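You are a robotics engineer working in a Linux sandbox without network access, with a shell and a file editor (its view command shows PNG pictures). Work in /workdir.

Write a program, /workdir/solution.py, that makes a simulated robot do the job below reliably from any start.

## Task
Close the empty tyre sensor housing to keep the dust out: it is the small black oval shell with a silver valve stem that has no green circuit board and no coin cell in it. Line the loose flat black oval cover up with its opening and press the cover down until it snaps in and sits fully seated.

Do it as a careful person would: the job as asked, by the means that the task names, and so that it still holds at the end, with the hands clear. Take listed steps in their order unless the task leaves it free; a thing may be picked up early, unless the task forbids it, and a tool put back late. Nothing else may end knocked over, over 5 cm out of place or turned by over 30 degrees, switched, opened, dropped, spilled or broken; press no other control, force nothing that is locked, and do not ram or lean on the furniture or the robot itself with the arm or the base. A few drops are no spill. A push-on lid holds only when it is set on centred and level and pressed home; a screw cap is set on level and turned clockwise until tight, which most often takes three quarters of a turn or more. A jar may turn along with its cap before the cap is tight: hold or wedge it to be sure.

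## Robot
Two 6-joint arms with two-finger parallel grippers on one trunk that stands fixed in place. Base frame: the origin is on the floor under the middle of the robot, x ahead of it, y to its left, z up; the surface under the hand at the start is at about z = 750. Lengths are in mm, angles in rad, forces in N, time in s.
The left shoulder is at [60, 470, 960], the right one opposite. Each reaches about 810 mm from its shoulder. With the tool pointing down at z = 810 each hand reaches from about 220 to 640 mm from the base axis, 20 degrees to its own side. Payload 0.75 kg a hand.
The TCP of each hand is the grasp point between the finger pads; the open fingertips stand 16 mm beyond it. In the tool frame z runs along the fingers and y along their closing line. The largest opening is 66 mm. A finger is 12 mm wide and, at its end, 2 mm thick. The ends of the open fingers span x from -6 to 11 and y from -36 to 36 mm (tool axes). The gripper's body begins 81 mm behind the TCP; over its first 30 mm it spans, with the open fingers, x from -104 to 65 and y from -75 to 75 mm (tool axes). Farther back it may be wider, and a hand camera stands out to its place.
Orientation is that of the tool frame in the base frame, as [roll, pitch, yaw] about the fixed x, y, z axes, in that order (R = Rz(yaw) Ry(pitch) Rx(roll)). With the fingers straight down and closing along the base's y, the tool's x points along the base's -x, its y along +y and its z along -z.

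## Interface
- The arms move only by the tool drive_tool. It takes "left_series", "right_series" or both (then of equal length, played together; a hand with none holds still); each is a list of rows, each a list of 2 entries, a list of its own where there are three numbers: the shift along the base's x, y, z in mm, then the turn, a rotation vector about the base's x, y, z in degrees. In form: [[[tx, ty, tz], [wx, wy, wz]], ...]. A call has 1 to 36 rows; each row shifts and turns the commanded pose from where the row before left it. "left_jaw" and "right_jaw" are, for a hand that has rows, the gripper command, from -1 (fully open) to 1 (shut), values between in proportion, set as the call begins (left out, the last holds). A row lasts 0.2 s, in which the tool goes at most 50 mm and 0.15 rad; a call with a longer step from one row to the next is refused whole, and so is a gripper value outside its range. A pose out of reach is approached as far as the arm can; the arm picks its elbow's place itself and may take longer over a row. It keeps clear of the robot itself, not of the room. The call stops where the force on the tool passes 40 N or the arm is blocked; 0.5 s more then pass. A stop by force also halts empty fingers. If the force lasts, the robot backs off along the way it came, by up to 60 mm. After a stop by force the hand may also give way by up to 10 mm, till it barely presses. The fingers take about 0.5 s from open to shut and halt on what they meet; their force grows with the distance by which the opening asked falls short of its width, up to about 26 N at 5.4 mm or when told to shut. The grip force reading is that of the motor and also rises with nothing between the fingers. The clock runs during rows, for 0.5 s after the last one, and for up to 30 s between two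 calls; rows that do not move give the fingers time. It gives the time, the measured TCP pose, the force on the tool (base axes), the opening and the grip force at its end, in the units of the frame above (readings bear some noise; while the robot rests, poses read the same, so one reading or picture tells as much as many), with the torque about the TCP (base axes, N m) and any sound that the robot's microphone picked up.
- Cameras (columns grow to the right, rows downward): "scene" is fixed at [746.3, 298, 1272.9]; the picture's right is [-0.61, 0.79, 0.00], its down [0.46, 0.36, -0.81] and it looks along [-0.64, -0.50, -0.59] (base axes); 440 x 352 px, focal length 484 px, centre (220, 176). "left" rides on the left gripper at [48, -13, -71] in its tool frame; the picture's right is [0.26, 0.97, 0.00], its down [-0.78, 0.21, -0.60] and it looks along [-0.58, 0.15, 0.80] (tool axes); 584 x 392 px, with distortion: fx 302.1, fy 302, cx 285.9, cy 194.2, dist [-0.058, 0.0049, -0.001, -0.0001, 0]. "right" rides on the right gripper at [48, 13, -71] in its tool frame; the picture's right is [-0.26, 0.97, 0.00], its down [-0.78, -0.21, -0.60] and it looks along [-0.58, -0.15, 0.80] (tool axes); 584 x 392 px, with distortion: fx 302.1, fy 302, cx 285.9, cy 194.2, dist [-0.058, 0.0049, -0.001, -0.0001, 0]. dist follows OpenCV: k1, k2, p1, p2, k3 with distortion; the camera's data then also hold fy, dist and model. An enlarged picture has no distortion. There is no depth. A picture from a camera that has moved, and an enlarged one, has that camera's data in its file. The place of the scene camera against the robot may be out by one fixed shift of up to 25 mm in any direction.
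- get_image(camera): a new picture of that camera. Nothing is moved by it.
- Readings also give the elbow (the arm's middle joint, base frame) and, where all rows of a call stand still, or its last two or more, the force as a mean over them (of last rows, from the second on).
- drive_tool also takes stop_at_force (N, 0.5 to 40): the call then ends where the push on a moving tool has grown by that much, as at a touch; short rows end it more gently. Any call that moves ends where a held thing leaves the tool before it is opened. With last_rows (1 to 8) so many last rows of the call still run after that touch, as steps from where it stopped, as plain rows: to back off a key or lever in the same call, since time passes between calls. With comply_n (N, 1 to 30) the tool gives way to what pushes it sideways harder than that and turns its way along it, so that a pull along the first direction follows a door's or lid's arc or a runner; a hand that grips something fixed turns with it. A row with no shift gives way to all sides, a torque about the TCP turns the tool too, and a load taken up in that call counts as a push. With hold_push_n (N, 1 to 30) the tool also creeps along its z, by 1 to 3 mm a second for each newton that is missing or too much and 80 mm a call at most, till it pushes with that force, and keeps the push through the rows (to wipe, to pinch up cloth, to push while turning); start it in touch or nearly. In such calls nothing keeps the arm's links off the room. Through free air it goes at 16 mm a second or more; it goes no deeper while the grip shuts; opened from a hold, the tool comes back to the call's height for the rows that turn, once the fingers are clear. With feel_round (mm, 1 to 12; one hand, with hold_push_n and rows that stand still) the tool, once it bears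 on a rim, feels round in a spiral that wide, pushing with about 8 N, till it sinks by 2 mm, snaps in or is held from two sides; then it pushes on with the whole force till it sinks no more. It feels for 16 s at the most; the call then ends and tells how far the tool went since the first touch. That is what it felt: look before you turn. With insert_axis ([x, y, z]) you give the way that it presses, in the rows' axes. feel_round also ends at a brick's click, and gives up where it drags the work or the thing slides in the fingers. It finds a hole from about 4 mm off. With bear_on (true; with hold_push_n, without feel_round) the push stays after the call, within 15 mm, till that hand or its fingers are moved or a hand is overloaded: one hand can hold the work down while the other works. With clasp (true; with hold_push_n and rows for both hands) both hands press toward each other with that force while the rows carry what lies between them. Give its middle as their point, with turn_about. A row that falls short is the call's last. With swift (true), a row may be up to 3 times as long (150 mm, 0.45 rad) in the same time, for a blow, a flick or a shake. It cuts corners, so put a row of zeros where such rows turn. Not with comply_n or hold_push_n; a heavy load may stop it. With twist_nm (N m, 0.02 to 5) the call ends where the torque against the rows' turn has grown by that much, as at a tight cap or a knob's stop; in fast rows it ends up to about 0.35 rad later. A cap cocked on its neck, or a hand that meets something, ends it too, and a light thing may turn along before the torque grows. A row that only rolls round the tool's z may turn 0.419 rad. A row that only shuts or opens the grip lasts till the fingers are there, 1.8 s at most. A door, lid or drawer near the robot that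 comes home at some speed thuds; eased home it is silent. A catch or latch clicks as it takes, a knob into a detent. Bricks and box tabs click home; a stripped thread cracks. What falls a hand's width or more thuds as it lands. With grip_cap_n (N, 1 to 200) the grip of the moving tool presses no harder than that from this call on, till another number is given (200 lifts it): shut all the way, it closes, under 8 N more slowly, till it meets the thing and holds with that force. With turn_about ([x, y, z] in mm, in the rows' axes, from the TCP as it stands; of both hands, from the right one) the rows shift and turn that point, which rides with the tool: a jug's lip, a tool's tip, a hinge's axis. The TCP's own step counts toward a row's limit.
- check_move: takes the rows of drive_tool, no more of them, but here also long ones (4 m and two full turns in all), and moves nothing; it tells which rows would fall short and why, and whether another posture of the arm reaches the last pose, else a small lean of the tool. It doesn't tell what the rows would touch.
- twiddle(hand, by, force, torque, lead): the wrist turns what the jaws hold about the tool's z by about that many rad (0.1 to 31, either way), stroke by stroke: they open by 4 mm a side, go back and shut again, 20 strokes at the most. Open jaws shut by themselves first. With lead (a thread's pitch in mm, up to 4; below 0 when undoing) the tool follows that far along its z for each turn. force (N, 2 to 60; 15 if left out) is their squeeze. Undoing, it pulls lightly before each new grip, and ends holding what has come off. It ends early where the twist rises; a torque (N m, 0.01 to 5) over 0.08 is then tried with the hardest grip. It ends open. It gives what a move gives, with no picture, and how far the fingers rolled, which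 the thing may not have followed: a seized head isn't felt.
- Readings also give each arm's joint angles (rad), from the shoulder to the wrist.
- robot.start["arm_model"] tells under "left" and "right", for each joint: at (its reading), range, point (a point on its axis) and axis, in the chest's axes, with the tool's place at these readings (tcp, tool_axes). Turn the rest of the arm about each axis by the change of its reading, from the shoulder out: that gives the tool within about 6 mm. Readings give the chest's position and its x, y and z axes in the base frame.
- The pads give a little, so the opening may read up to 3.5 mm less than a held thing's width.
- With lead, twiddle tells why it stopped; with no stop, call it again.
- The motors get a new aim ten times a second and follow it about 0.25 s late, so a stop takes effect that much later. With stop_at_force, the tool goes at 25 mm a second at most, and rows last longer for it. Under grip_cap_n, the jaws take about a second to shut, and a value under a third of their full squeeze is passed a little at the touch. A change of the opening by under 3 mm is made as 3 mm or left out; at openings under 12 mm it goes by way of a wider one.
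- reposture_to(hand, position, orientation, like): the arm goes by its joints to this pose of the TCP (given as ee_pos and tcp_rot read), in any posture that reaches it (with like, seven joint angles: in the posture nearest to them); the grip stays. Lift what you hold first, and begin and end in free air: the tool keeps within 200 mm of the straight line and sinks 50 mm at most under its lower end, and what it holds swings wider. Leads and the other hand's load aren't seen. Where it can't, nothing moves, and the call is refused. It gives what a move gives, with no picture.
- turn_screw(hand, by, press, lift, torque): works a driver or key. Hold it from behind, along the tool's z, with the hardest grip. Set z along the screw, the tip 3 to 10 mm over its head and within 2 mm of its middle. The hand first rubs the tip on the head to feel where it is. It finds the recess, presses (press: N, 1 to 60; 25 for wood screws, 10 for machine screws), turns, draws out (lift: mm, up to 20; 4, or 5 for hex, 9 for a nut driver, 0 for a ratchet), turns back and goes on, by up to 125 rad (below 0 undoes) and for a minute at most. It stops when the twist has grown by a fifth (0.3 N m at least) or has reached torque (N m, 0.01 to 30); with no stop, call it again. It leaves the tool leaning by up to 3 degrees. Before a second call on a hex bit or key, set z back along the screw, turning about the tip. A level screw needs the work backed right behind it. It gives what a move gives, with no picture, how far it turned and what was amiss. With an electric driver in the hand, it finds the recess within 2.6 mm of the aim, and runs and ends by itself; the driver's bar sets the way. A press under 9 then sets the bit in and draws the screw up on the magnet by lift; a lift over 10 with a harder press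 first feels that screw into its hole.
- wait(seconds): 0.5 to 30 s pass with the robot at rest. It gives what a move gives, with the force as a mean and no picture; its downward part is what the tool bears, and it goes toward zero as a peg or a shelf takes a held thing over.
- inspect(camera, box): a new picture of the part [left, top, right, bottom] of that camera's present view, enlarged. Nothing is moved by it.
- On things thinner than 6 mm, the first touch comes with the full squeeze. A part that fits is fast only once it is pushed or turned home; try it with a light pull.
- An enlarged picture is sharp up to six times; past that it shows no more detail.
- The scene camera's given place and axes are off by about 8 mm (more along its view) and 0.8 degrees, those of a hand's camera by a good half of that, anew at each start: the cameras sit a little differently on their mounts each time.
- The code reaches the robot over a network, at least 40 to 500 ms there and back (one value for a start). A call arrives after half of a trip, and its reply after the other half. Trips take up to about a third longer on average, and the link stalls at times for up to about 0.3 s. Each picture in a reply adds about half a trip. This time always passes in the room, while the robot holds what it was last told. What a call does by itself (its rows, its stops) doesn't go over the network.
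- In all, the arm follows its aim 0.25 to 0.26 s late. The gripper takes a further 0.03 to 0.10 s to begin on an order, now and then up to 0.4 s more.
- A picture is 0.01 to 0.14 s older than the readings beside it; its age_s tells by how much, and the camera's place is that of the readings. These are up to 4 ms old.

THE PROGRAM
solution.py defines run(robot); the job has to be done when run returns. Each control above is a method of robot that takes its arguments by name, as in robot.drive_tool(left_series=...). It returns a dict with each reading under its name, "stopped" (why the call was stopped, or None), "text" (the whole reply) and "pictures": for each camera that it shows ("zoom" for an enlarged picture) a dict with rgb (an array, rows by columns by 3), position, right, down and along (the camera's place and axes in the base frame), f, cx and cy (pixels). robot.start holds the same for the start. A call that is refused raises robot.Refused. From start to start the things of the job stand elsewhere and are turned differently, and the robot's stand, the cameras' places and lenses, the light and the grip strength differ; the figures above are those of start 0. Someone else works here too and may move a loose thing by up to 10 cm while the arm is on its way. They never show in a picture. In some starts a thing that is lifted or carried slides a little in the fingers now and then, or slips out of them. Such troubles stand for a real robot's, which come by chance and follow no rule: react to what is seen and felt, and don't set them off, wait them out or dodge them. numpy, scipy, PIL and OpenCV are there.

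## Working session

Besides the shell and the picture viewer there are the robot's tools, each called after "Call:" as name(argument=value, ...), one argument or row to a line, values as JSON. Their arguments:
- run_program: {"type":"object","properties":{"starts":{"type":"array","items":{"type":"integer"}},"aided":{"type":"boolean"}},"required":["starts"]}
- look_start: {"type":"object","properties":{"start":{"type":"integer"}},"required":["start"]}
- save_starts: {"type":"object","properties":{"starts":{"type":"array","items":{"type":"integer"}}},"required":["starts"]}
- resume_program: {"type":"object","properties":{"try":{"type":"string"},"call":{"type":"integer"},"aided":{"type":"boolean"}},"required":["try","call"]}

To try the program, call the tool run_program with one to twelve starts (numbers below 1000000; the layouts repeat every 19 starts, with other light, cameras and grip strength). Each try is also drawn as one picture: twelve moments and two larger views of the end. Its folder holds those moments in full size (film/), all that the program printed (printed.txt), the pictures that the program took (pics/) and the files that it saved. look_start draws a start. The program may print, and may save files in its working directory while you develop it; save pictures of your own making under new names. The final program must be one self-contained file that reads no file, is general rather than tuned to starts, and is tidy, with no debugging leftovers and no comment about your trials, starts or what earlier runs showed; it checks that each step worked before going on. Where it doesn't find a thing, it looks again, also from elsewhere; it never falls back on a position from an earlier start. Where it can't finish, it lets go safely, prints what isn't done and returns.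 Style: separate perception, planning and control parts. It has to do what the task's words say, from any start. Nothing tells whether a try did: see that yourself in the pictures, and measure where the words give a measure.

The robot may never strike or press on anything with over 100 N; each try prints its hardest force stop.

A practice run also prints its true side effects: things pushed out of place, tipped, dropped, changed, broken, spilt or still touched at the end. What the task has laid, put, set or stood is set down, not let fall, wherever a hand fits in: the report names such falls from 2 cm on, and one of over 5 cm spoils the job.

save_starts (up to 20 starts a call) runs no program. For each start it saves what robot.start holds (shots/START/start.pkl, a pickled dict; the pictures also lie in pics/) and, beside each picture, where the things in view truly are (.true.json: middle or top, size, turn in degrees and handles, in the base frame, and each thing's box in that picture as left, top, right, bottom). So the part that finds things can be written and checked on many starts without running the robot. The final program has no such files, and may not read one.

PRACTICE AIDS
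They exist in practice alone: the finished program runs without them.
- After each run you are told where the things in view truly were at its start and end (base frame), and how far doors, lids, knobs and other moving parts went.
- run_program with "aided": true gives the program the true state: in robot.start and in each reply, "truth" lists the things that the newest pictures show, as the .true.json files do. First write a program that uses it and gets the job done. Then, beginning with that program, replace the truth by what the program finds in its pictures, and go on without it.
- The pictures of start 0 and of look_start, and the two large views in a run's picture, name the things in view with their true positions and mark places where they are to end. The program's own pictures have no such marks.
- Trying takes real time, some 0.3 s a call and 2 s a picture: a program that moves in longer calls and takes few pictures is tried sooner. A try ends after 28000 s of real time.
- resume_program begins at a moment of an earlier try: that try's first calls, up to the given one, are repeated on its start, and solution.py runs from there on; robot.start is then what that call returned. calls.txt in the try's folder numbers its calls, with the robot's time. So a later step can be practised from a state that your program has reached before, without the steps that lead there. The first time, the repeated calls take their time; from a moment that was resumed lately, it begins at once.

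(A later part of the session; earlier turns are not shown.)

```bash
cd /workdir; ls; ls runs | tail -12; wc -l src/*.py; for s in 0 1 4 8 22 9; do echo "=== $s"; grep -E "INSPECT|SETBACK|press_harder|misalign" runs/039_start$s/dbg.txt | tail -12 | cut -c1-220; done
```

```text
dev.py
ed.py
m1.py
m2.py
m3.py
m4.py
m5.py
m6.py
m7.py
m8.py
mk.sh
mont.py
old
pics
runs
sh.py
shots
solution.py
speck.py
specks.npy
src
start0
t1.py
t10.py
t11.py
t12.py
t13.py
t14.py
t15.py
t16.py
t17.py
t18.py
t2.py
t3.py
t4.py
t5.py
t6.py
t7.py
t8.py
t9.py
v
x1.py
x2.py
x3.py
x4.py
x5.py
x6.py
x7.py
xlib.py
033_start22
034_start22
035_start22
036_start22
037_start22
038_start22
039_start0
039_start1
039_start22
039_start4
039_start8
039_start9
  131 src/a_geom.py
  331 src/b_vision.py
   85 src/c_plan.py
  230 src/d_arm.py
  304 src/e_job.py
 1081 total
=== 0
SETBACK the right arm stopped in row 5 (right hand): the held thing left the tool; the commanded pose is now the measured one
SETBACK the cover is not where it was
   misalignment 4 (np.float64(0.4271439214299164), np.float64(0.26955371959170504)) 6.756481962729708
   INSPECT [-0.43 -0.18  2.65  0.05 -0.01 -0.63] 0.6375
    press_harder 3 moved [-0.1 -0.1 -0.1  0.   0.   0. ] z 763.72 [4.6, 4.2, 10.3]
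    press_harder 3 moved [-0.12 -0.12  0.01 -0.08  0.09 -0.  ] z 763.73 [3.1, 3.7, 12.7]
    press_harder 3 moved [-0.1 -0.2 -0.2  0.   0.   0. ] z 763.53 [2.9, 3.4, 15.3]
    press_harder 3 moved [-0.2  0.  -0.5  0.   0.   0. ] z 763.03 [1.2, 1.4, 18.0]
    press_harder 3 moved [ 0.11 -0.36 -0.39 -0.2  -0.03 -0.01] z 762.64 [6.7, 5.9, 20.7]
    press_harder 3 moved [-0.1 -0.1 -0.1  0.   0.   0. ] z 762.54 [5.2, 5.9, 24.1]
    press_harder -18 moved [-0.22  0.07  0.31 -0.08  0.09  0.05] z 762.85 [-5.6, -7.0, 7.2]
   INSPECT [ 0.6  -0.01  1.5   0.03 -0.48 -0.27] 0.55
=== 1
SETBACK the cover sits badly in the fingers
   misalignment 5 (np.float64(0.14430894880244693), np.float64(0.24421440078143253)) 6.626566901172623
   INSPECT [-0.04  0.29  2.73  0.11  0.27  0.08] 0.825
    press_harder 3 moved [ 0.  -0.1  0.   0.   0.   0. ] z 763.15 [-1.2, -3.3, 9.1]
    press_harder 3 moved [ 0.01  0.11 -0.11  0.04 -0.04  0.  ] z 763.04 [3.1, 2.7, 15.2]
    press_harder 3 moved [ 0.   0.  -0.1  0.   0.   0. ] z 762.94 [4.7, 8.1, 16.3]
    press_harder 3 moved [-0.5 -0.2 -0.8  0.   0.   0. ] z 762.14 [7.0, 9.2, 18.8]
    press_harder 3 moved [ 0.  -0.1  0.   0.   0.   0. ] z 762.14 [4.1, 5.5, 21.6]
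    press_harder -15 moved [-0.32  0.2   0.01 -0.01  0.08  0.  ] z 762.15 [-4.2, -6.0, 5.2]
   INSPECT [ 0.45  0.27  1.55  0.08 -0.27 -0.17] 0.79375
=== 4
   misalignment 5 (np.float64(0.07716604746238787), np.float64(0.06364169035572179)) 6.6263686313193375
   INSPECT [-1.52  0.34  2.61  0.97 -0.81  2.97] 0.5875
    press_harder 3 moved [-0.22 -0.31 -2.19 -0.04  0.07 -0.  ] z 765.53 [1.2, 1.3, 9.9]
    press_harder 3 moved [-0.02 -0.01 -0.09 -0.04  0.07 -0.  ] z 765.44 [1.3, 2.7, 12.0]
    press_harder 3 moved [ 0.13  0.13 -0.21  0.09 -0.09  0.  ] z 765.23 [-1.4, -2.5, 16.0]
    press_harder 3 moved [0.  0.  0.1 0.  0.  0. ] z 765.33 [-7.8, -8.3, 17.5]
    press_harder 3 moved [ 0.1  0.  -0.2  0.   0.   0. ] z 765.13 [5.1, 6.4, 22.3]
    press_harder 3 moved [0.1 0.  0.  0.  0.  0. ] z 765.13 [-5.6, -5.5, 23.3]
    press_harder 3 moved [ 0.1 -0.1 -0.4  0.   0.   0. ] z 764.73 [1.9, 2.2, 24.2]
    press_harder 3 moved [ 0.   -0.23 -0.39 -0.14 -0.07 -0.18] z 764.34 [-3.6, -3.2, 28.6]
    press_harder -24 moved [-0.15  0.02  0.2   0.06  0.16 -0.06] z 764.54 [-4.6, -6.2, 5.0]
   INSPECT [-1.04  0.19  1.64  0.08  0.41 -1.01] 0.5125
=== 8
   misalignment 3 (np.float64(0.17826835851920464), np.float64(0.47941101503903244)) 5.94445900725691
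   misalignment 7 (np.float64(0.34471111203498594), np.float64(0.22279623540723437)) 6.155108536483567
   INSPECT [-0.33 -0.25  2.48 -0.05 -1.24  0.3 ] 0.7074829931972789
    press_harder 3 moved [ 0.09  0.   -0.1  -0.01  0.   -0.17] z 763.92 [-2.7, -2.8, 12.4]
    press_harder 3 moved [ 0.11  0.13 -0.21  0.09 -0.05 -0.12] z 763.71 [-2.5, -3.1, 16.9]
    press_harder 3 moved [-0.02 -0.09 -0.1  -0.02  0.   -0.29] z 763.61 [0.3, 1.4, 16.8]
    press_harder 3 moved [-0.43 -0.36 -0.98 -0.2   0.11  0.01] z 762.63 [1.2, 2.0, 19.9]
    press_harder 3 moved [-0.1  -0.06 -0.11  0.16  0.04  0.11] z 762.52 [-1.0, -1.5, 22.2]
    press_harder -15 moved [ 0.18 -0.23  0.21 -0.1   0.06  0.01] z 762.73 [-5.1, -4.9, 10.1]
   INSPECT [ 1.15  0.82  1.29  0.33 -1.66  0.34] 0.75625
=== 22
   misalignment 5 (np.float64(0.22301826795757052), np.float64(0.24604087850074846)) 5.933538666749769
   INSPECT [-0.19  0.29  2.52  0.16  0.01  0.74] 0.69375
    press_harder 3 moved [ 0.23  0.12 -0.41  0.06 -0.11  0.  ] z 765.0 [9.3, 8.1, 12.8]
    press_harder 3 moved [ 0.05 -0.07 -0.13 -0.18 -0.22  0.23] z 764.87 [5.3, 3.2, 14.4]
    press_harder 3 moved [ 0.  -0.1 -0.1  0.   0.   0. ] z 764.77 [-3.8, -3.8, 16.6]
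    press_harder 3 moved [-0.07 -0.31 -0.41 -0.06 -0.1  -0.11] z 764.36 [6.9, 8.2, 17.4]
    press_harder 3 moved [-0.23 -0.34 -0.6  -0.1   0.08  0.17] z 763.76 [0.1, 1.3, 21.0]
    press_harder 3 moved [ 0.09 -0.11 -0.1  -0.01  0.01  0.11] z 763.66 [6.6, 7.3, 25.2]
    press_harder -18 moved [-0.44  0.17  0.53  0.22  0.19 -0.12] z 764.19 [-7.0, -6.5, 4.2]
   INSPECT [ 0.41 -0.38  1.43  0.26 -0.51  1.02] 0.6125
=== 9
SETBACK the housing is not where it was
SETBACK the housing is not where it was
SETBACK the housing is not where it was
```

```bash
cd /workdir; cat src/a_geom.py src/b_vision.py
```

```text
"""Closes the empty tyre sensor housing with the loose cover. Lengths are in mm, angles in degrees."""

import copy
from collections import namedtuple

import cv2
import numpy as np
from scipy.spatial import cKDTree
from scipy.spatial.transform import Rotation

# ---------------------------------------------------------------- geometry

X, Y, Z = np.eye(3)


def frame(position=(0, 0, 0), rotation=None):
    """A rigid transform as a 4 x 4 matrix."""
    result = np.eye(4)
    result[:3, 3] = position
    if rotation is not None:
        result[:3, :3] = rotation
    return result


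def turn(axis, degrees):
    return frame(rotation=Rotation.from_rotvec(axis * degrees, degrees=True).as_matrix())


def shift(x=0.0, y=0.0, z=0.0):
    return frame((x, y, z))


def inverse(pose):
    return frame(-pose[:3, :3].T @ pose[:3, 3], pose[:3, :3].T)


def apply(pose, points):
    return np.asarray(points) @ pose[:3, :3].T + pose[:3, 3]


def from_vector(vector):
    """A transform from a shift and a rotation vector."""
    return frame(vector[:3], cv2.Rodrigues(np.radians(vector[3:]))[0])


def to_vector(pose):
    return np.r_[pose[:3, 3], Rotation.from_matrix(pose[:3, :3]).as_rotvec(degrees=True)]


def difference(target, current):
    """The shift and turn along the base axes from one pose to another."""
    return to_vector(frame(target[:3, 3] - current[:3, 3], target[:3, :3] @ current[:3, :3].T))


def heading(pose):
    return np.degrees(np.arctan2(pose[1, 0], pose[0, 0]))


def upright(x, y, z, degrees):
    return shift(x, y, z) @ turn(Z, degrees)


def level(pose):
    return upright(*pose[:3, 3], heading(pose))


def span(first, second):
    """The level distance between two poses."""
    return np.hypot(*(first[:2, 3] - second[:2, 3]))


def oval(length, width, radius, height=0.0):
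    """Points round a level rectangle with rounded corners."""
    angle = np.linspace(0, np.pi / 2, 12)
    corner = np.c_[length / 2 - radius * (1 - np.cos(angle)), width / 2 - radius * (1 - np.sin(angle))]
    ring = np.vstack([corner, corner[::-1] * [-1, 1], -corner, corner[::-1] * [1, -1]])
    return np.c_[ring, np.full(len(ring), height)]


def oval_distance(points, length, width, radius):
    """How far points lie outside such a rectangle (negative inside), seen from above."""
    beyond = np.abs(points[..., :2]) - [length / 2 - radius, width / 2 - radius]
    return np.linalg.norm(np.maximum(beyond, 0), axis=-1) + np.minimum(beyond.max(axis=-1), 0) - radius


def grid(half_x, half_y, step):
    """Points of a level raster round the origin; columns run along x and rows along y."""
    x, y = np.meshgrid(np.arange(-half_x, half_x + step / 2, step), np.arange(-half_y, half_y + step / 2, step))
    return np.dstack([x, y, np.zeros_like(x, float)])


# ---------------------------------------------------------------- the parts and the gripper

# A part's frame lies in the middle of its top, with x along its length and z up. Its outline is a
# rounded rectangle: length, width and corner radius. The housing's valve stem points along -y.
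Part = namedtuple("Part", "name outline height")
COVER = Part("cover", (65.0, 27.8, 11.1), 2.5)
HOUSING = Part("housing", (66.8, 29.7, 12.0), 10.7)
STEM = np.array([(x, y, z) for x in (-8, 8) for y in (-55, -14) for z in (-8, 15)], float)
TABLE_HEIGHT = 750.0

# The light specks on the housing's rim and on its floor. They show in light and shade, where its black outline doesn't.
SPECKS = np.array([
    (-31.1, -7.7, 0.0), (-30.0, -9.4, 0.1), (-28.1, -11.6, -0.1), (-20.6, -13.6, 0.1), (-18.1, -13.4, 0.0),
    (-16.9, -14.0, 0.1), (3.2, -13.7, 0.6), (16.9, -13.8, 0.7), (21.8, -13.7, 0.8), (24.8, -13.4, 0.2),
    (26.3, -12.3, 0.1), (28.6, -10.3, 0.3), (29.4, -10.5, -0.3), (31.5, -8.0, 0.1), (30.4, -7.6, 0.6),
    (31.7, -6.0, 0.6), (31.8, -4.2, 0.6), (32.0, -0.1, 0.3), (32.3, 1.6, 0.2), (32.6, 4.1, -0.2), (30.4, 7.4, 0.4),
    (31.5, 7.9, 0.0), (30.7, 9.3, 0.3), (29.2, 9.3, 0.4), (29.3, 10.8, 0.6), (27.3, 11.1, 0.5), (26.9, 12.2, 0.7),
    (25.1, 13.0, 0.5), (23.1, 13.2, 0.3), (22.0, 13.9, 0.4), (13.9, 13.3, 0.2), (10.7, 13.7, 0.1), (4.7, 13.2, 0.1),
    (-0.2, 13.7, 0.1), (-7.3, 13.7, 0.0), (-21.6, 13.6, -0.1), (-23.7, 13.7, 0.3), (-25.4, 12.3, 0.4),
    (-28.4, 11.0, 0.3), (-29.5, 9.1, 0.3), (-31.1, 6.4, 0.2),
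    (-24.9, -9.6, -7.8), (-22.7, -6.8, -8.0), (-21.3, 7.6, -8.1), (-21.1, 0.6, -7.8), (-17.0, 1.7, -8.3),
    (-17.0, -2.4, -8.0), (-16.6, 4.8, -8.1), (-15.5, 1.8, -8.2), (-15.5, -8.4, -8.2), (-13.7, -8.1, -8.2),
    (-11.7, 9.2, -8.0), (-11.4, -1.2, -7.9), (-10.9, -5.3, -8.0), (-10.6, 4.8, -8.1), (-10.1, 0.5, -8.0),
    (-9.5, -0.7, -8.0), (-9.4, -3.4, -8.1), (-8.7, -9.4, -8.0), (-7.3, -7.0, -8.2), (-6.7, -0.4, -8.0),
    (-6.2, 2.3, -8.0), (-5.8, -10.2, -7.9), (-4.0, -4.1, -8.0), (-3.7, 0.7, -8.2), (-3.5, 7.9, -8.0),
    (-2.8, -6.3, -8.1), (-2.3, 9.7, -8.0), (-2.0, -0.9, -8.0), (-1.8, -4.6, -8.2), (-1.3, 0.6, -8.1),
    (-0.4, -5.5, -8.1), (0.3, -11.1, -8.2), (2.1, 10.6, -8.0), (2.2, -3.3, -8.0), (2.5, -0.7, -8.1), (3.2, 1.3, -8.0),
    (3.9, 6.4, -8.0), (5.3, 5.1, -8.1), (5.7, -3.2, -8.2), (6.2, 10.1, -8.1), (6.3, 5.7, -8.2), (6.6, -0.1, -8.0),
    (8.3, -8.5, -8.2), (8.4, 4.3, -8.1), (8.4, 9.8, -8.1), (9.2, -0.7, -8.1),
])

# The frame between the fingertips, in the tool frame: z up along the fingers, x toward the camera.
TIPS = shift(5.5, 0, 16) @ turn(X, 180)
FULL_OPENING = 66.0


def hull_of(part, margin=0.0):
    """The corners of a part's convex body, grown by a margin."""
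    outline = np.add(part.outline, [2 * margin, 2 * margin, margin])
    return np.vstack([oval(*outline), oval(*outline, -1.5 if part is COVER else -part.height)])


# ---------------------------------------------------------------- perception

def redness(rgb):
    """How much redder each pixel is than grey plastic; full glare, which only the table gives, counts as red."""
    red, green, _ = cv2.split(cv2.GaussianBlur(rgb, (0, 0), 0.6))
    lit = (green > 15) & (red < 200)
    grey = np.percentile(red[lit] / green[lit], 2) if lit.any() else 1.0
    return np.maximum(np.maximum(red - grey * green, 0), 0.4 * (red - 120)).astype(np.float32)


class View:
    """A picture, the pose of its camera, and which parts of it are free of known things in front."""

    def __init__(self, picture, camera):
        self.rgb = np.asarray(picture["rgb"], np.float32)
        self.camera = camera
        self.focal = np.array([picture["f"], picture.get("fy", picture["f"])], float)
        self.centre = np.array([picture["cx"], picture["cy"]], float) - 0.5
        self.radial = np.array(picture.get("dist", (0, 0)), float)[:2]
        self.size = np.array(self.rgb.shape[1::-1])
        self.red = redness(self.rgb)
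        self.table = np.clip((self.red - 4) / 14, 0, 1)
        self.free = np.ones_like(self.red)

    def project(self, pose, points):
        """The pixels of points that are given in the frame `pose`."""
        local = apply(inverse(self.camera) @ pose, points)
        flat = local[..., :2] / np.maximum(local[..., 2:], 1e-3)
        square = np.minimum((flat ** 2).sum(axis=-1, keepdims=True), 2.5)
        return flat * (1 + self.radial[0] * square + self.radial[1] * square ** 2) * self.focal + self.centre

    def cast(self, pose, pixels, heights):
        """The x and y in the frame `pose` at which the pixels of an enlarged picture lie, for each height."""
        camera = inverse(pose) @ self.camera
        rays = np.c_[(pixels - self.centre) / self.focal, np.ones(len(pixels))] @ camera[:3, :3].T
        return camera[:2, 3] + rays[:, :2] / rays[:, 2:] * (np.reshape(heights, (-1, 1, 1)) - camera[2, 3])

    def scale(self, pose):
        """Pixels per mm at the origin of `pose`."""
        return self.focal[0] / max((inverse(self.camera) @ pose)[2, 3], 40.0)

    def sample(self, image, pixels):
        pixels = np.atleast_2d(pixels).astype(np.float32)
        return cv2.remap(image, pixels[..., 0], pixels[..., 1], cv2.INTER_LINEAR, borderValue=(np.nan,) * 4)

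    def without(self, pose, *bodies):
        """This view with the given convex bodies masked out."""
        view = copy.copy(self)
        view.free = self.free.copy()
        for corners in bodies:
            pixels = np.round(np.clip(self.project(pose, corners), -2e4, 2e4)).astype(np.int32)
            cv2.fillConvexPoly(view.free, cv2.convexHull(pixels), 0)
        return view

    def shows(self, pixels):
        return self.sample(self.free, pixels).reshape(pixels.shape[:-1]) > 0.99


def camera_pose(picture):
    axes = np.array([picture["right"], picture["down"], picture["along"]]).T
    return frame(picture["position"], Rotation.from_matrix(axes).as_matrix())


def peak_offset(before, at, after):
    """Where the parabola through three samples has its top, in samples from the middle one."""
    return np.clip(0.5 * (before - after) / np.minimum(before - 2 * at + after, -1e-6), -0.5, 0.5)


def solve(residuals, start, spread, noise):
    """Robust least squares for values that are expected within about `spread` of zero."""
    values = np.array(start, float)
    stiffness = np.eye(len(values)) / np.square(spread)
    for _ in range(6):
        misfit = residuals(values) / noise
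        slope = np.array([residuals(values + d) / noise - misfit for d in np.eye(len(values)) * 1e-3]) / 1e-3
        weighted = slope / (1 + (misfit / 2) ** 2)
        step = np.linalg.solve(weighted @ slope.T + stiffness, weighted @ misfit + stiffness @ values)
        values -= step
        if np.abs(step).max() < 0.005:
            break
    return values


def search_ovals(view, plane, reach, angles, step, count):
    """The poses on a plane, within `reach` of its origin, that look most like a black oval on the table."""
    half = np.ceil((COVER.outline[0] / 2 + 6) / step) * step
    places = grid(reach[0] + half, reach[1] + half, step)
    pixels = view.project(plane, places)
    top = np.where(view.shows(pixels), view.sample(view.table, pixels) - 0.5, 0).astype(np.float32)
    layers = []
    for angle in angles:
        distance = oval_distance(apply(turn(Z, -angle), grid(half, half, step)), *COVER.outline) - 0.5
        inside = (distance < 0) * np.where(distance > -5, 3.0, 1.0)
        outside = 1.0 * ((distance > 0) & (distance < 5))
        kernel = outside / outside.sum() - inside / inside.sum()
        layers.append(cv2.matchTemplate(top, kernel.astype(np.float32), cv2.TM_CCORR))
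    border = int(half / step)
    places, scores, best = places[border:-border, border:-border], np.max(layers, axis=0), np.argmax(layers, axis=0)
    poses = []
    while len(poses) < count and scores.max() > 0.2:
        peak = np.unravel_index(scores.argmax(), scores.shape)
        poses.append(plane @ upright(*places[peak], angles[best[peak]]))
        scores[np.linalg.norm(places - places[peak], axis=-1) < 30] = 0
    return poses


# ---- the cover, by the outline of its top

def outline_points(outline, count=160):
    """Evenly spread points of an outline, and their outward normals."""
    ring = oval(*outline)
    ring = np.vstack([ring, ring[:1]])
    way = np.r_[0, np.cumsum(np.linalg.norm(np.diff(ring, axis=0), axis=1))]
    points = np.array([np.interp(np.arange(count) / count * way[-1], way, values) for values in ring.T]).T
    normals = np.cross(np.roll(points, -1, axis=0) - np.roll(points, 1, axis=0), Z)
    return points, normals / np.linalg.norm(normals, axis=1, keepdims=True)


def find_edges(view, pixels, normals, reach):
    """Near each pixel, the first step outward from grey plastic to red table or dark shade, and whether there is one."""
    steps = np.arange(-np.ceil(reach) - 4.5, np.ceil(reach) + 4.6, 0.5)
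    tangents = np.c_[-normals[:, 1], normals[:, 0]]
    lines = pixels[:, None] + steps[None, :, None] * normals[:, None]
    image = np.dstack([view.red, view.rgb[..., 2]])
    profiles = np.mean([view.sample(image, lines + k * tangents[:, None]) for k in range(-3, 4)], axis=0)
    red, blue = np.lib.stride_tricks.sliding_window_view(profiles.transpose(2, 0, 1), 17, axis=2)
    kernel = np.arange(-8, 9) * np.exp(-0.5 * (np.arange(-8, 9) / 2.4) ** 2)
    kernel /= kernel[9:].sum()
    rise = np.nan_to_num(np.maximum(red @ kernel, 0) + 0.7 * np.maximum(-blue @ kernel, 0))
    before, at, after = rise[:, :-2], rise[:, 1:-1], rise[:, 2:]
    clutter = np.nan_to_num(3 * red[:, 1:-1, 0] + 0.2 * blue[:, 1:-1, 0]) + 4
    peaks = np.where((at >= before) & (at >= after), at / (at + clutter), 0)
    first = np.maximum.accumulate(np.pad(peaks, ((0, 0), (1, 0)))[:, :-1], axis=1) < 0.25
    scores = peaks * np.where(first, 1, 0.3) * np.exp(-0.5 * (steps[9:-9] / reach) ** 2)
    best = np.arange(len(pixels)), scores.argmax(axis=1)
    offset = steps[9:-9][best[1]] + 0.5 * peak_offset(before[best], at[best], after[best])
    return pixels + offset[:, None] * normals, peaks[best] > 0.2


def fit_cover(view, guess, spread, reaches):
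    """Fit the cover's outline to the picture; gives its pose and the share of the visible outline that was found.

    `spread` tells how far the guess may be off along and about its own axes, and `reaches` how far
    to search in each round. A seventh value takes up how far the picture's blur shifts all edges.
    """
    points, outward = outline_points(COVER.outline)
    values, scale, share = np.zeros(7), view.scale(guess), 0.0
    for reach in reaches:
        reach = max(reach * scale, 2.0)
        pose = guess @ from_vector(values[:6])
        pixels = view.project(pose, points)
        tangents = view.project(pose, points + 0.1 * np.cross(Z, outward)) - pixels
        normals = np.c_[-tangents[:, 1], tangents[:, 0]] / np.linalg.norm(tangents, axis=1, keepdims=True)
        usable = view.shows(pixels + 4 * normals) & view.shows(pixels)
        edges, found = find_edges(view, pixels, normals, reach)
        found &= usable
        if found.sum() < 25:
            return pose, 0.0

        def residuals(v):
            return ((view.project(guess @ from_vector(v[:6]), points) - edges) * normals).sum(axis=1)[found] + v[6]

        values = solve(residuals, values, np.r_[spread, 0.5], max(reach / 5, 0.6))
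        share = np.sum(np.abs(residuals(values)) < max(1.2, 0.3 * scale)) / usable.sum()
    return guess @ from_vector(values[:6]), share


def looks_plain(view, pose):
    """Whether the oval at a pose is evenly grey, apart from the mark near the cover's middle."""
    places = grid(26, 9, 0.25)
    pixels = view.project(pose, places)
    wanted = view.shows(pixels) & (np.abs(places[..., 0]) > 4)
    if wanted.mean() < 0.3:
        return False
    light = np.log(cv2.GaussianBlur(np.nan_to_num(view.sample(view.rgb, pixels))[..., 1], (0, 0), 1) + 15)
    marks = np.abs(light - cv2.medianBlur(light, 5)) + cv2.morphologyEx(light, cv2.MORPH_TOPHAT, np.ones((9, 9)))
    return np.mean(marks[wanted] > 0.25) < 0.01 and view.sample(view.table, pixels)[wanted].mean() < 0.4


def locate_cover(view, guess, reach):
    """The cover's pose from a guess that is off by up to `reach`, or None where it isn't to be seen."""
    starts = search_ovals(view, guess, (reach, reach), range(-15, 16, 3), 1.0, 1) + [guess]
    fits = [fit_cover(view, start, [3, 3, 8, 4, 4, 3], (3, 2, 1.5, 0.7, 0.5)) for start in starts]
    pose, share = max(fits, key=lambda fit: fit[1])
    return pose if share > 0.7 and looks_plain(view, pose) else None


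# ---- the housing, by its specks

PATTERN_STEP = 0.2


def find_specks(view, scale):
    """The pixels at the middle of light specks; lines and edges give none."""
    sigma = 0.45 * scale
    light = cv2.GaussianBlur(np.log(view.rgb[..., 1] + view.rgb[..., 2] + 30), (0, 0), sigma)
    xx, yy, xy = (cv2.Sobel(light, cv2.CV_32F, *order) * sigma ** 2 / 4 for order in ((2, 0), (0, 2), (1, 1)))
    bulge = cv2.GaussianBlur(np.maximum(-(xx + yy) / 2 - np.hypot((xx - yy) / 2, xy), 0), (0, 0), sigma / 2)
    peaks = (bulge == cv2.dilate(bulge, np.ones((5, 5)))) & (bulge > 0.012) & (view.free > 0)
    rows, columns = np.add(np.nonzero(peaks[1:-1, 1:-1]), 1)
    return np.c_[columns + peak_offset(*(bulge[rows, columns + k] for k in (-1, 0, 1))),
                 rows + peak_offset(*(bulge[rows + k, columns] for k in (-1, 0, 1)))]


def vote_poses(view, specks, guess, reach, angles, heights, count):
    """The poses near a guess for which most pairs of a known and a seen speck agree."""
    cell, candidates = 0.5, []
    half = int(reach / cell)
    size = 2 * half + 1
    for height in heights:
        places = view.cast(guess, specks, SPECKS[:, 2] + height)
        for angle in angles:
            cells = np.round((places - apply(turn(Z, angle), SPECKS)[:, None, :2]) / cell).reshape(-1, 2) + half
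            cells = cells[((cells >= 0) & (cells < size)).all(axis=1)].astype(int)
            votes = np.bincount(cells @ [size, 1], minlength=size ** 2).reshape(size, size).astype(np.float32)
            votes = cv2.GaussianBlur(votes, (0, 0), 0.9) - cv2.GaussianBlur(votes, (0, 0), 3)
            x, y = (np.array(np.unravel_index(votes.argmax(), votes.shape)) - half) * cell
            candidates.append((votes.max(), guess @ upright(x, y, height, angle)))
    return [pose for _, pose in sorted(candidates, key=lambda candidate: -candidate[0])[:count]]


def fit_specks(view, specks, guess, spread, reaches):
    """Fit the known specks to the seen ones; gives the pose, and which of them match and which are in view."""
    values, scale, tree = np.zeros(6), view.scale(guess), cKDTree(specks)
    for reach in reaches:
        pixels = view.project(guess @ from_vector(values), SPECKS)
        distance, nearest = tree.query(pixels)
        visible = view.shows(pixels)
        paired = visible & (distance < reach * scale)
        if paired.sum() < 3:
            break

        def residuals(v):
            return (view.project(guess @ from_vector(v), SPECKS[paired]) - specks[nearest[paired]]).ravel()

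        values = solve(residuals, values, spread, reach * scale / 3)
    return guess @ from_vector(values), visible & (distance < 0.35 * scale), visible


def match_housing(view, guess, reach, angles, heights, spread, reaches):
    """The best of several fits of the housing's specks."""
    specks = find_specks(view, view.scale(guess))
    if len(specks) < 3:
        return guess, np.zeros(len(SPECKS), bool), np.ones(len(SPECKS), bool)
    starts = vote_poses(view, specks, guess, reach, angles, heights, 6)
    return max((fit_specks(view, specks, start, spread, reaches) for start in starts), key=lambda fit: fit[1].sum())


def locate_housing(view, guess, reach):
    """The empty housing's pose from a guess that is off by up to `reach` and may be end for end, or None."""
    angles = np.r_[-15:16:3, 165:196:3]
    pose, matched, visible = match_housing(view, guess, reach, angles, (-14, -7, 0, 7, 14), np.array([3, 3, 8, 5, 5, 3]),
                                           (1.2, 1.2, 0.9, 0.9, 0.6, 0.5, 0.5))
    on_floor = matched & (SPECKS[:, 2] < -4)
    return pose if matched.sum() >= max(22, 0.33 * visible.sum()) and on_floor.sum() >= 4 else None


def rim_pattern(view, housing, margin):
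    """The fine pattern in the plane of the housing's rim, seen from above, and where it is in view."""
    places = grid(34 + margin, 16 + margin, PATTERN_STEP) + 0.3 * Z
    pixels = view.project(housing, places)
    seen = view.shows(pixels).astype(np.float32)
    light = np.log(np.nan_to_num(view.sample(view.rgb, pixels))[..., 1:].sum(axis=-1) + 30) * seen
    fine, coarse = (cv2.GaussianBlur(light, (0, 0), sigma) / (cv2.GaussianBlur(seen, (0, 0), sigma) + 1e-3)
                    for sigma in (1.2, 5))
    return np.clip(fine - coarse, -0.25, 0.25) * seen, seen


def learn_rim(view, housing):
    """The pattern of the rim alone, and the band that it fills."""
    pattern, seen = rim_pattern(view, housing, 0)
    band = seen * (np.abs(oval_distance(grid(34, 16, PATTERN_STEP), *HOUSING.outline) + 1.5) < 1.3)
    return pattern * band, band


def follow_rim(view, rim, guess, reach):
    """The housing's pose by what shows of its rim, from a guess that is shifted by up to `reach`, or None."""
    known, band = rim
    pattern, seen = rim_pattern(view, guess, reach)
    shared, known_energy, seen_energy = (cv2.matchTemplate(image, template, cv2.TM_CCORR) for image, template in
                                         ((pattern, known), (seen, known ** 2), (pattern ** 2, band)))
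    floor = 0.02 * np.sum(known ** 2)
    scores = shared / np.sqrt((np.abs(known_energy) + floor) * (np.abs(seen_energy) + floor))
    row, column = np.add(np.unravel_index(scores[1:-1, 1:-1].argmax(), np.subtract(scores.shape, 2)), 1)
    peak = np.array([column + peak_offset(*scores[row, column - 1:column + 2]),
                     row + peak_offset(*scores[row - 1:row + 2, column])])
    view.scores = scores
    return guess @ shift(*peak * PATTERN_STEP - reach) if scores[row, column] > 0.33 else None


LOCATE = {COVER: locate_cover, HOUSING: locate_housing}


# ---- the fingers

def finger_edges(opening):
    """Points along the end and the far edge of each finger, in the frame between the fingertips."""
    lines = np.array([[(5.2, -0.2, 0), (-5.9, -0.2, 0)], [(-5.9, -0.2, 0), (-13.7, 2.1, 22)]]) + [0, opening / 2, 0]
    lines = np.vstack([lines, lines[:, ::-1] * [1, -1, 1]])
    part = np.linspace(0.1, 0.9, 12)[None, :, None]
    return lines[:, :1] * (1 - part) + lines[:, 1:] * part


def finger_bodies(opening):
    """The corners of both fingers with a small margin, in the frame between the fingertips."""
    corners = np.array([(5.6, -0.6, -0.4), (-6.3, -0.6, -0.4), (5.6, 2.4, -0.4), (-6.3, 2.4, -0.4),
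                        (14, -0.6, 50), (-25, -0.6, 50), (14, 26, 50), (-25, 26, 50)]) + [0, opening / 2, 0]
    return corners, corners * [1, -1, 1]


def locate_camera(pictures, mount, opening):
    """Where a hand's camera truly sits, from the open fingers in pictures with different backgrounds."""
    view = View(pictures[0], mount)
    contrast = np.mean([np.log(np.float32(picture["rgb"]) + 8) @ np.float32([1.3, -0.35, -0.65])
                        for picture in pictures], axis=0)
    lines = finger_edges(opening)
    points = lines.reshape(-1, 3)
    along = np.diff(view.project(frame(), lines[:, [0, -1]]), axis=1)[:, 0]
    normals = np.c_[along[:, 1], -along[:, 0]] / np.linalg.norm(along, axis=1)[:, None]
    normals = np.repeat(normals, lines.shape[1], axis=0)
    offset = np.zeros(3)
    for step, blur, cap in ((1.0, 1.5, 0.5), (0.08, 0.8, 1.0)):
        smooth = cv2.GaussianBlur(contrast, (0, 0), blur)
        trials = offset + step * np.mgrid[-18:19, -18:19, -18:19].reshape(3, -1).T
        pixels = view.project(frame(), points[:, None] + trials[None]).reshape(len(points), 37, -1, 2)
        rise = [view.sample(smooth, line + 1.3 * blur * normal) - view.sample(smooth, line - 1.3 * blur * normal)
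                for line, normal in zip(pixels, normals)]
        offset = trials[np.argmax(np.clip(np.nan_to_num(rise), -0.2, cap).sum(axis=0))]
    return shift(*-offset) @ mount
```

```bash
cd /workdir; cat src/c_plan.py src/d_arm.py
```

```text
# ---------------------------------------------------------------- planning

REACH = 560.0           # of the wrist from the shoulder's axis, as far as the arm is steady
WRIST_LENGTH = 216.0    # from the wrist to the fingertips
GRIP_PLACE = 18.5       # the cover is held this far from its middle, which keeps the fingers off the stem
RELEASE_GAP = 6.0       # between the fingertips and the rim, while the cover is lined up
CARRY_HEIGHT = 36.0
TRANSIT_HEIGHT = 110.0


def toward(pose, shoulder):
    """The level direction from a pose to a shoulder."""
    return (shoulder[:3, 3] - pose[:3, 3]) * [1, 1, 0] / span(pose, shoulder)


def facing(pose, shoulder):
    """A part's pose, turned end for end if need be so that its x points to the shoulder's side."""
    return pose if pose[:3, 0] @ toward(pose, shoulder) >= 0 else pose @ turn(Z, 180)


def overreach(part, shoulder):
    """How far a part lies beyond where an upright hand can hold its nearer end."""
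    return span(facing(part, shoulder) @ shift(GRIP_PLACE) @ inverse(TIPS), shoulder) - REACH


def leaning(tips, shoulder):
    """A pose of the fingertips, leant toward the shoulder as far as the arm needs to reach it."""
    inward = toward(tips, shoulder)
    beyond = max(span(tips @ shift(z=WRIST_LENGTH) @ inverse(TIPS), shoulder) - REACH, 0)
    by_leaning = min(beyond, WRIST_LENGTH / 2)
    lean = turn(np.cross(Z, inward), np.degrees(np.arcsin(by_leaning / WRIST_LENGTH)))
    return frame(tips[:3, 3] + inward * (beyond - by_leaning), lean[:3, :3] @ tips[:3, :3])


def clearance(housing, cover):
    """The gap between the housing with its stem, and a cover with room for the fingers beside it."""
    stem = np.linspace(STEM[:4].mean(axis=0), STEM[4:].mean(axis=0), 2)[:, None] + np.linspace(-20, 20, 5)[:, None] * Y
    taken = apply(inverse(cover) @ housing, np.vstack([oval(*HOUSING.outline), stem.reshape(-1, 3)]))
    return oval_distance(taken, COVER.outline[0], 55, 10).min()


def drawn(housing, shoulder):
    """Where the housing has to be drawn for an arm to close it; its own pose if it is near enough."""
    beyond = overreach(housing, shoulder)
    return shift(*toward(housing, shoulder) * (beyond + 10)) @ housing if beyond > 12 else housing


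def closing_effort(housing, cover, shoulder):
    """How ill an arm is placed to close the housing: the way to draw it, and tolls for a handover and a crowd."""
    goal = drawn(housing, shoulder)
    crowded = goal is not housing and clearance(goal, cover) < 10
    return span(goal, housing) + 8 * (overreach(cover, shoulder) > 20) + 40 * crowded


def free_spot(housings, shoulders, near):
    """A place for the cover in front of the robot that these arms reach and that is clear of the housing's poses."""
    def cost(spot):
        beyond = max(overreach(spot, shoulder) for shoulder in shoulders)
        gap = min(clearance(housing, spot) for housing in housings)
        return 2 * max(beyond + 10, 0) + 2 * max(35 - gap, 0) + 0.02 * span(spot, near)

    return min((upright(x, y, TABLE_HEIGHT + COVER.height, 90) for x in (335, 355, 375, 395) for y in range(-200, 201, 10)),
               key=cost)


def hovering(housing, held, gap):
    """The pose of the fingertips in which the held cover is lined up, and it and they are `gap` over the rim."""
    tips = housing @ shift(z=COVER.height) @ inverse(held)
    lowest = apply(tips, [(x, y, 0) for x in (-6, 6) for y in (-15, 15)])[:, 2].min()
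    return shift(z=gap + max(housing[2, 3] - lowest, 0)) @ tips


def misalignment(cover, housing):
    """How far a cover is out of line with the opening: along its length, and sideways at its worse end."""
    ends = apply(inverse(housing) @ cover, np.outer([-30, 30], X))
    return abs(ends[:, 0].mean()), np.abs(ends[:, 1]).max()


def carry_path(start, goal):
    """A level way that keeps to the robot's side of the table, and turns only in its last leg."""
    corner = start.copy()
    corner[:3, 3] = min(start[0, 3], goal[0, 3]), goal[1, 3], goal[2, 3]
    return [corner, goal]


# ---------------------------------------------------------------- control

JOINTS = [0, 1, 3, 4, 5, 6]
STILL = [[0.0, 0.0, 0.0], [0.0, 0.0, 0.0]]


class Setback(Exception):
    """A step didn't work, so the job has to begin anew from what can be seen."""


class Linkage:
    """The kinematics of one arm."""

    def __init__(self, start, side):
        model = start["arm_model"][side]
        chest = frame(start["chest position"], np.array(start["chest axes"]).T)
        self.rest = np.array(model["at"])[JOINTS]
        self.points = apply(chest, np.array(model["point"])[JOINTS])
        self.axes = np.array(model["axis"])[JOINTS] @ chest[:3, :3].T
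        self.axes /= np.linalg.norm(self.axes, axis=1, keepdims=True)
        rotation = Rotation.from_matrix(chest[:3, :3] @ np.array(model["tool_axes"]).T).as_matrix()
        self.tool = frame(apply(chest, model["tcp"]), rotation)

    def forward(self, joints):
        """The tool's pose, and how it shifts and turns for each rad of each joint."""
        pose, axes, points = frame(), [], []
        for axis, point, angle in zip(self.axes, self.points, joints - self.rest):
            axes.append(pose[:3, :3] @ axis)
            points.append(apply(pose, point))
            rotation = cv2.Rodrigues(axis * angle)[0]
            pose = pose @ frame(point - rotation @ point, rotation)
        pose = pose @ self.tool
        return pose, np.vstack([np.cross(axes, pose[:3, 3] - np.array(points)).T, np.degrees(axes).T])

    def joints_for(self, pose, joints):
        """The joint angles near `joints` that come closest to a pose."""
        weights = np.array([1, 1, 1, 3.5, 3.5, 3.5])
        for _ in range(60):
            reached, jacobian = self.forward(joints)
            error, jacobian = difference(pose, reached) * weights, jacobian * weights[:, None]
            if np.abs(error).max() < 1e-3:
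                break
            step = np.linalg.solve(jacobian.T @ jacobian + 4 * np.eye(6), jacobian.T @ error)
            joints = joints + step * min(1.0, 0.4 / np.abs(step).max())
        return joints


class Arm:
    """Moves one hand to poses of the frame between its fingertips, in spite of sag and friction."""

    # How far each joint's command has to lead before the joint moves, how far it sags (rad), and its N mm per rad.
    FRICTION = np.array([2, 17, 7, 2, 3, 2]) * 1e-3
    SAG = np.array([0, -24, -8, 0, 0, 0]) * 1e-3
    STIFFNESS = np.array([43, 220, 260, 20, 37, 10]) * 1e3

    def __init__(self, robot, side):
        self.robot, self.side = robot, side
        self.linkage = Linkage(robot.start, side)
        self.shoulder = frame(self.linkage.points[1])
        self.skew = frame()
        self.bias = self.SAG.copy()
        self.read(robot.start)
        self.command = self.tool

    def read(self, reply):
        self.reply = reply
        rotation = Rotation.from_euler("xyz", reply[self.side + "_tcp_rot"]).as_matrix()
        self.tool = frame(reply[self.side + "_ee_pos"], rotation)
        self.opening = reply[self.side + "_opening"]
        self.joints = self.linkage.joints_for(self.tool, np.array(reply[self.side + "_joint angles"])[JOINTS])

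    @property
    def tips(self):
        """The pose of the fingertips; `skew` is how far the hand is truly turned from its reading."""
        read = self.tool @ TIPS
        return frame(read[:3, 3], self.skew[:3, :3] @ read[:3, :3])

    def tool_for(self, tips):
        return frame(tips[:3, 3], self.skew[:3, :3].T @ tips[:3, :3]) @ inverse(TIPS)

    def level_by(self, pose, weight):
        """Correct the skew by the measured pose of a thing that lies level; gives its pose afterwards."""
        seen = inverse(self.tips) @ pose
        self.skew = from_vector(weight * difference(level(pose), pose)) @ self.skew
        return level(self.tips @ seen)

    def anchor(self):
        """Make the commanded pose known exactly, with the hand staying about where it is. Only in free air."""
        self.command = self.linkage.forward(self.joints + self.bias)[0]
        orientation = Rotation.from_matrix(self.command[:3, :3]).as_euler("xyz")
        self.read(self.robot.reposture_to(hand=self.side, position=list(self.command[:3, 3]),
                                          orientation=list(orientation), like=self.reply[self.side + "_joint angles"]))

    def jacobian(self):
        """How the fingertips shift and turn for each rad of each joint."""
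        jacobian = self.linkage.forward(self.joints)[1]
        jacobian[:3] += np.cross(np.radians(jacobian[3:]).T, self.tips[:3, 3] - self.tool[:3, 3]).T
        return jacobian

    def drive(self, rows, opening=None, **options):
        options[self.side + "_series"] = rows
        if opening is not None:
            options[self.side + "_jaw"] = float(np.clip(1 - 2 * opening / FULL_OPENING, -1, 1))
        self.read(self.robot.drive_tool(**options))
        if self.reply["stopped"]:
            self.command = self.tool
            raise Setback(f"the {self.side} arm {self.reply['stopped']}")

    def glide(self, commands, opening=None):
        """Take the commanded pose along straight lines through the given poses."""
        rows = []
        for command in commands:
            step = difference(command, self.command)
            count = int(np.ceil(max(np.linalg.norm(step[:3]) / 40, np.linalg.norm(step[3:]) / 8, 1)))
            rows += [[list(step[:3] / count), list(step[3:] / count)]] * count
            self.command = command
        rows.append(STILL)
        for first in range(0, len(rows), 36):
            self.drive(rows[first:first + 36], opening)

    def push_joints(self, change, opening=None):
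        """Turn the joints by `change`, leading each through its friction, and learn from the outcome."""
        goal = self.joints + change
        lead = self.bias + self.FRICTION * np.clip(change / np.array([0.3, 0.3, 0.3, 1, 1, 1]) * 1e3, -1, 1)
        way = [goal] if np.abs(change).max() < 0.02 else [self.joints, goal]
        if abs(change[5]) > 2:
            way.insert(1, goal - change / 2)
        self.glide([self.linkage.forward(joints + lead)[0] for joints in way], opening)
        self.bias += np.clip(0.7 * (goal - self.joints), -0.01, 0.01)

    def change_for(self, tips):
        """How the joints have to turn to reach a pose, with the wrist's roll kept inside its range."""
        goal = self.linkage.joints_for(self.tool_for(tips), self.joints)
        goal[5] = (goal[5] + np.pi) % (2 * np.pi) - np.pi
        return goal - self.joints

    def travel(self, tips, opening=None):
        """Go to within a few mm of a pose."""
        self.push_joints(self.change_for(tips), opening)
        if np.linalg.norm(difference(tips, self.tips)[:3]) > 20:
            raise Setback(f"the {self.side} arm fell short")

    def relax(self):
        """Take the lead off the joints, so that they don't creep on."""
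        self.push_joints(np.zeros(6))

    def nudge(self, tips):
        """Shift the command by part of a small error, sparing the sticky shoulder.

        The arm ignores very small changes of its command, so the way there includes a slight twist of the wrist.
        """
        weights = np.array([10, 10, 3, 2.6, 2.6, 9])
        slope = self.jacobian() * weights[:, None] * [1, 0, 1, 1, 1, 1]
        error = difference(tips, self.tips) * weights
        change = np.linalg.solve(slope.T @ slope + 1e4 * np.eye(6), slope.T @ error)
        command = self.linkage.forward(self.linkage.joints_for(self.command, self.joints) + 0.55 * change)[0]
        self.glide([command @ turn(Z, 1.2), command])

    def settle(self, tips, sideways, height, degrees):
        """Go to a pose, then nudge until it is met within the given tolerances."""
        if np.linalg.norm(difference(tips, self.tips)[:3]) > 5:
            self.travel(shift(z=2) @ tips)
            self.relax()
        for _ in range(30):
            error = difference(tips, self.tips)
            if np.hypot(*error[:2]) < sideways and abs(error[2]) < height and abs(error[5]) < degrees:
                return
            self.nudge(tips)
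        raise Setback(f"the {self.side} arm would not settle")

    def grip(self, opening, force=200):
        self.drive([STILL], opening, grip_cap_n=force)
        self.drive([STILL] * 2)

    def touch(self, slide=(0, 0, 0)):
        """Creep along the fingers until they bear lightly on something, while sliding by the given way."""
        rows = int(np.clip(np.linalg.norm(slide) / 4, 5, 18))
        self.drive([[list(np.divide(slide, rows)), STILL[1]]] * rows + [STILL] * 5, hold_push_n=3)
        self.command = self.linkage.forward(self.joints + self.bias + self.FRICTION * Y[[0, 1, 0, 0, 0, 0]] + self.strain(3))[0]

    def land(self):
        """Sink onto what lies 5 to 15 mm below. A short move down sets the joints' friction that way first."""
        self.travel(shift(z=-3) @ self.tips)
        self.touch()

    def strain(self, force):
        """How far the joints' commands have to lead for the fingertips to press straight down with a force."""
        return -force * self.jacobian()[2] / self.STIFFNESS

    def press_harder(self, force):
        """Add to the force with which the fingertips bear down, without dragging them sideways."""
        commanded = self.linkage.joints_for(self.command, self.joints)
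        self.glide([self.linkage.forward(commanded + self.strain(force))[0]])

    def withdraw(self, height):
        """Rise from a touch or a stop, after which the commanded pose is only roughly known."""
        bias = self.bias.copy()
        self.push_joints(self.change_for(shift(z=height) @ self.tips))
        self.bias = bias
        self.anchor()


class Hand(Arm):
    """An arm together with its camera; `held` is the cover's pose between the fingertips while they hold it."""

    def __init__(self, robot, side):
        super().__init__(robot, side)
        self.start_picture = robot.start["pictures"][side]
        self.mount = inverse(self.tips) @ camera_pose(self.start_picture)
        self.held = None

    def picture(self):
        return self.robot.get_image(camera=self.side)["pictures"][self.side]

    def view(self, picture):
        return View(picture, self.tips @ self.mount).without(self.tips, *finger_bodies(self.opening))

    def past_cover(self, view):
        """A view with the held cover, if any, masked out."""
        return view if self.held is None else view.without(self.tips @ self.held, hull_of(COVER, 0.3))

    def close_up(self, margin, *poses):
        """An enlarged view of the parts at these poses and of `margin` round them."""
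        whole = View(self.start_picture, self.tips @ self.mount)
        outline = oval(*np.add(HOUSING.outline, [2 * margin, 2 * margin, margin]))
        pixels = np.vstack([whole.project(pose, outline) for pose in poses])
        box = np.r_[np.clip(pixels.min(axis=0), 0, whole.size - 30), np.clip(pixels.max(axis=0), 30, whole.size)]
        return self.view(self.robot.inspect(camera=self.side, box=[int(side) for side in box])["pictures"]["zoom"])
```

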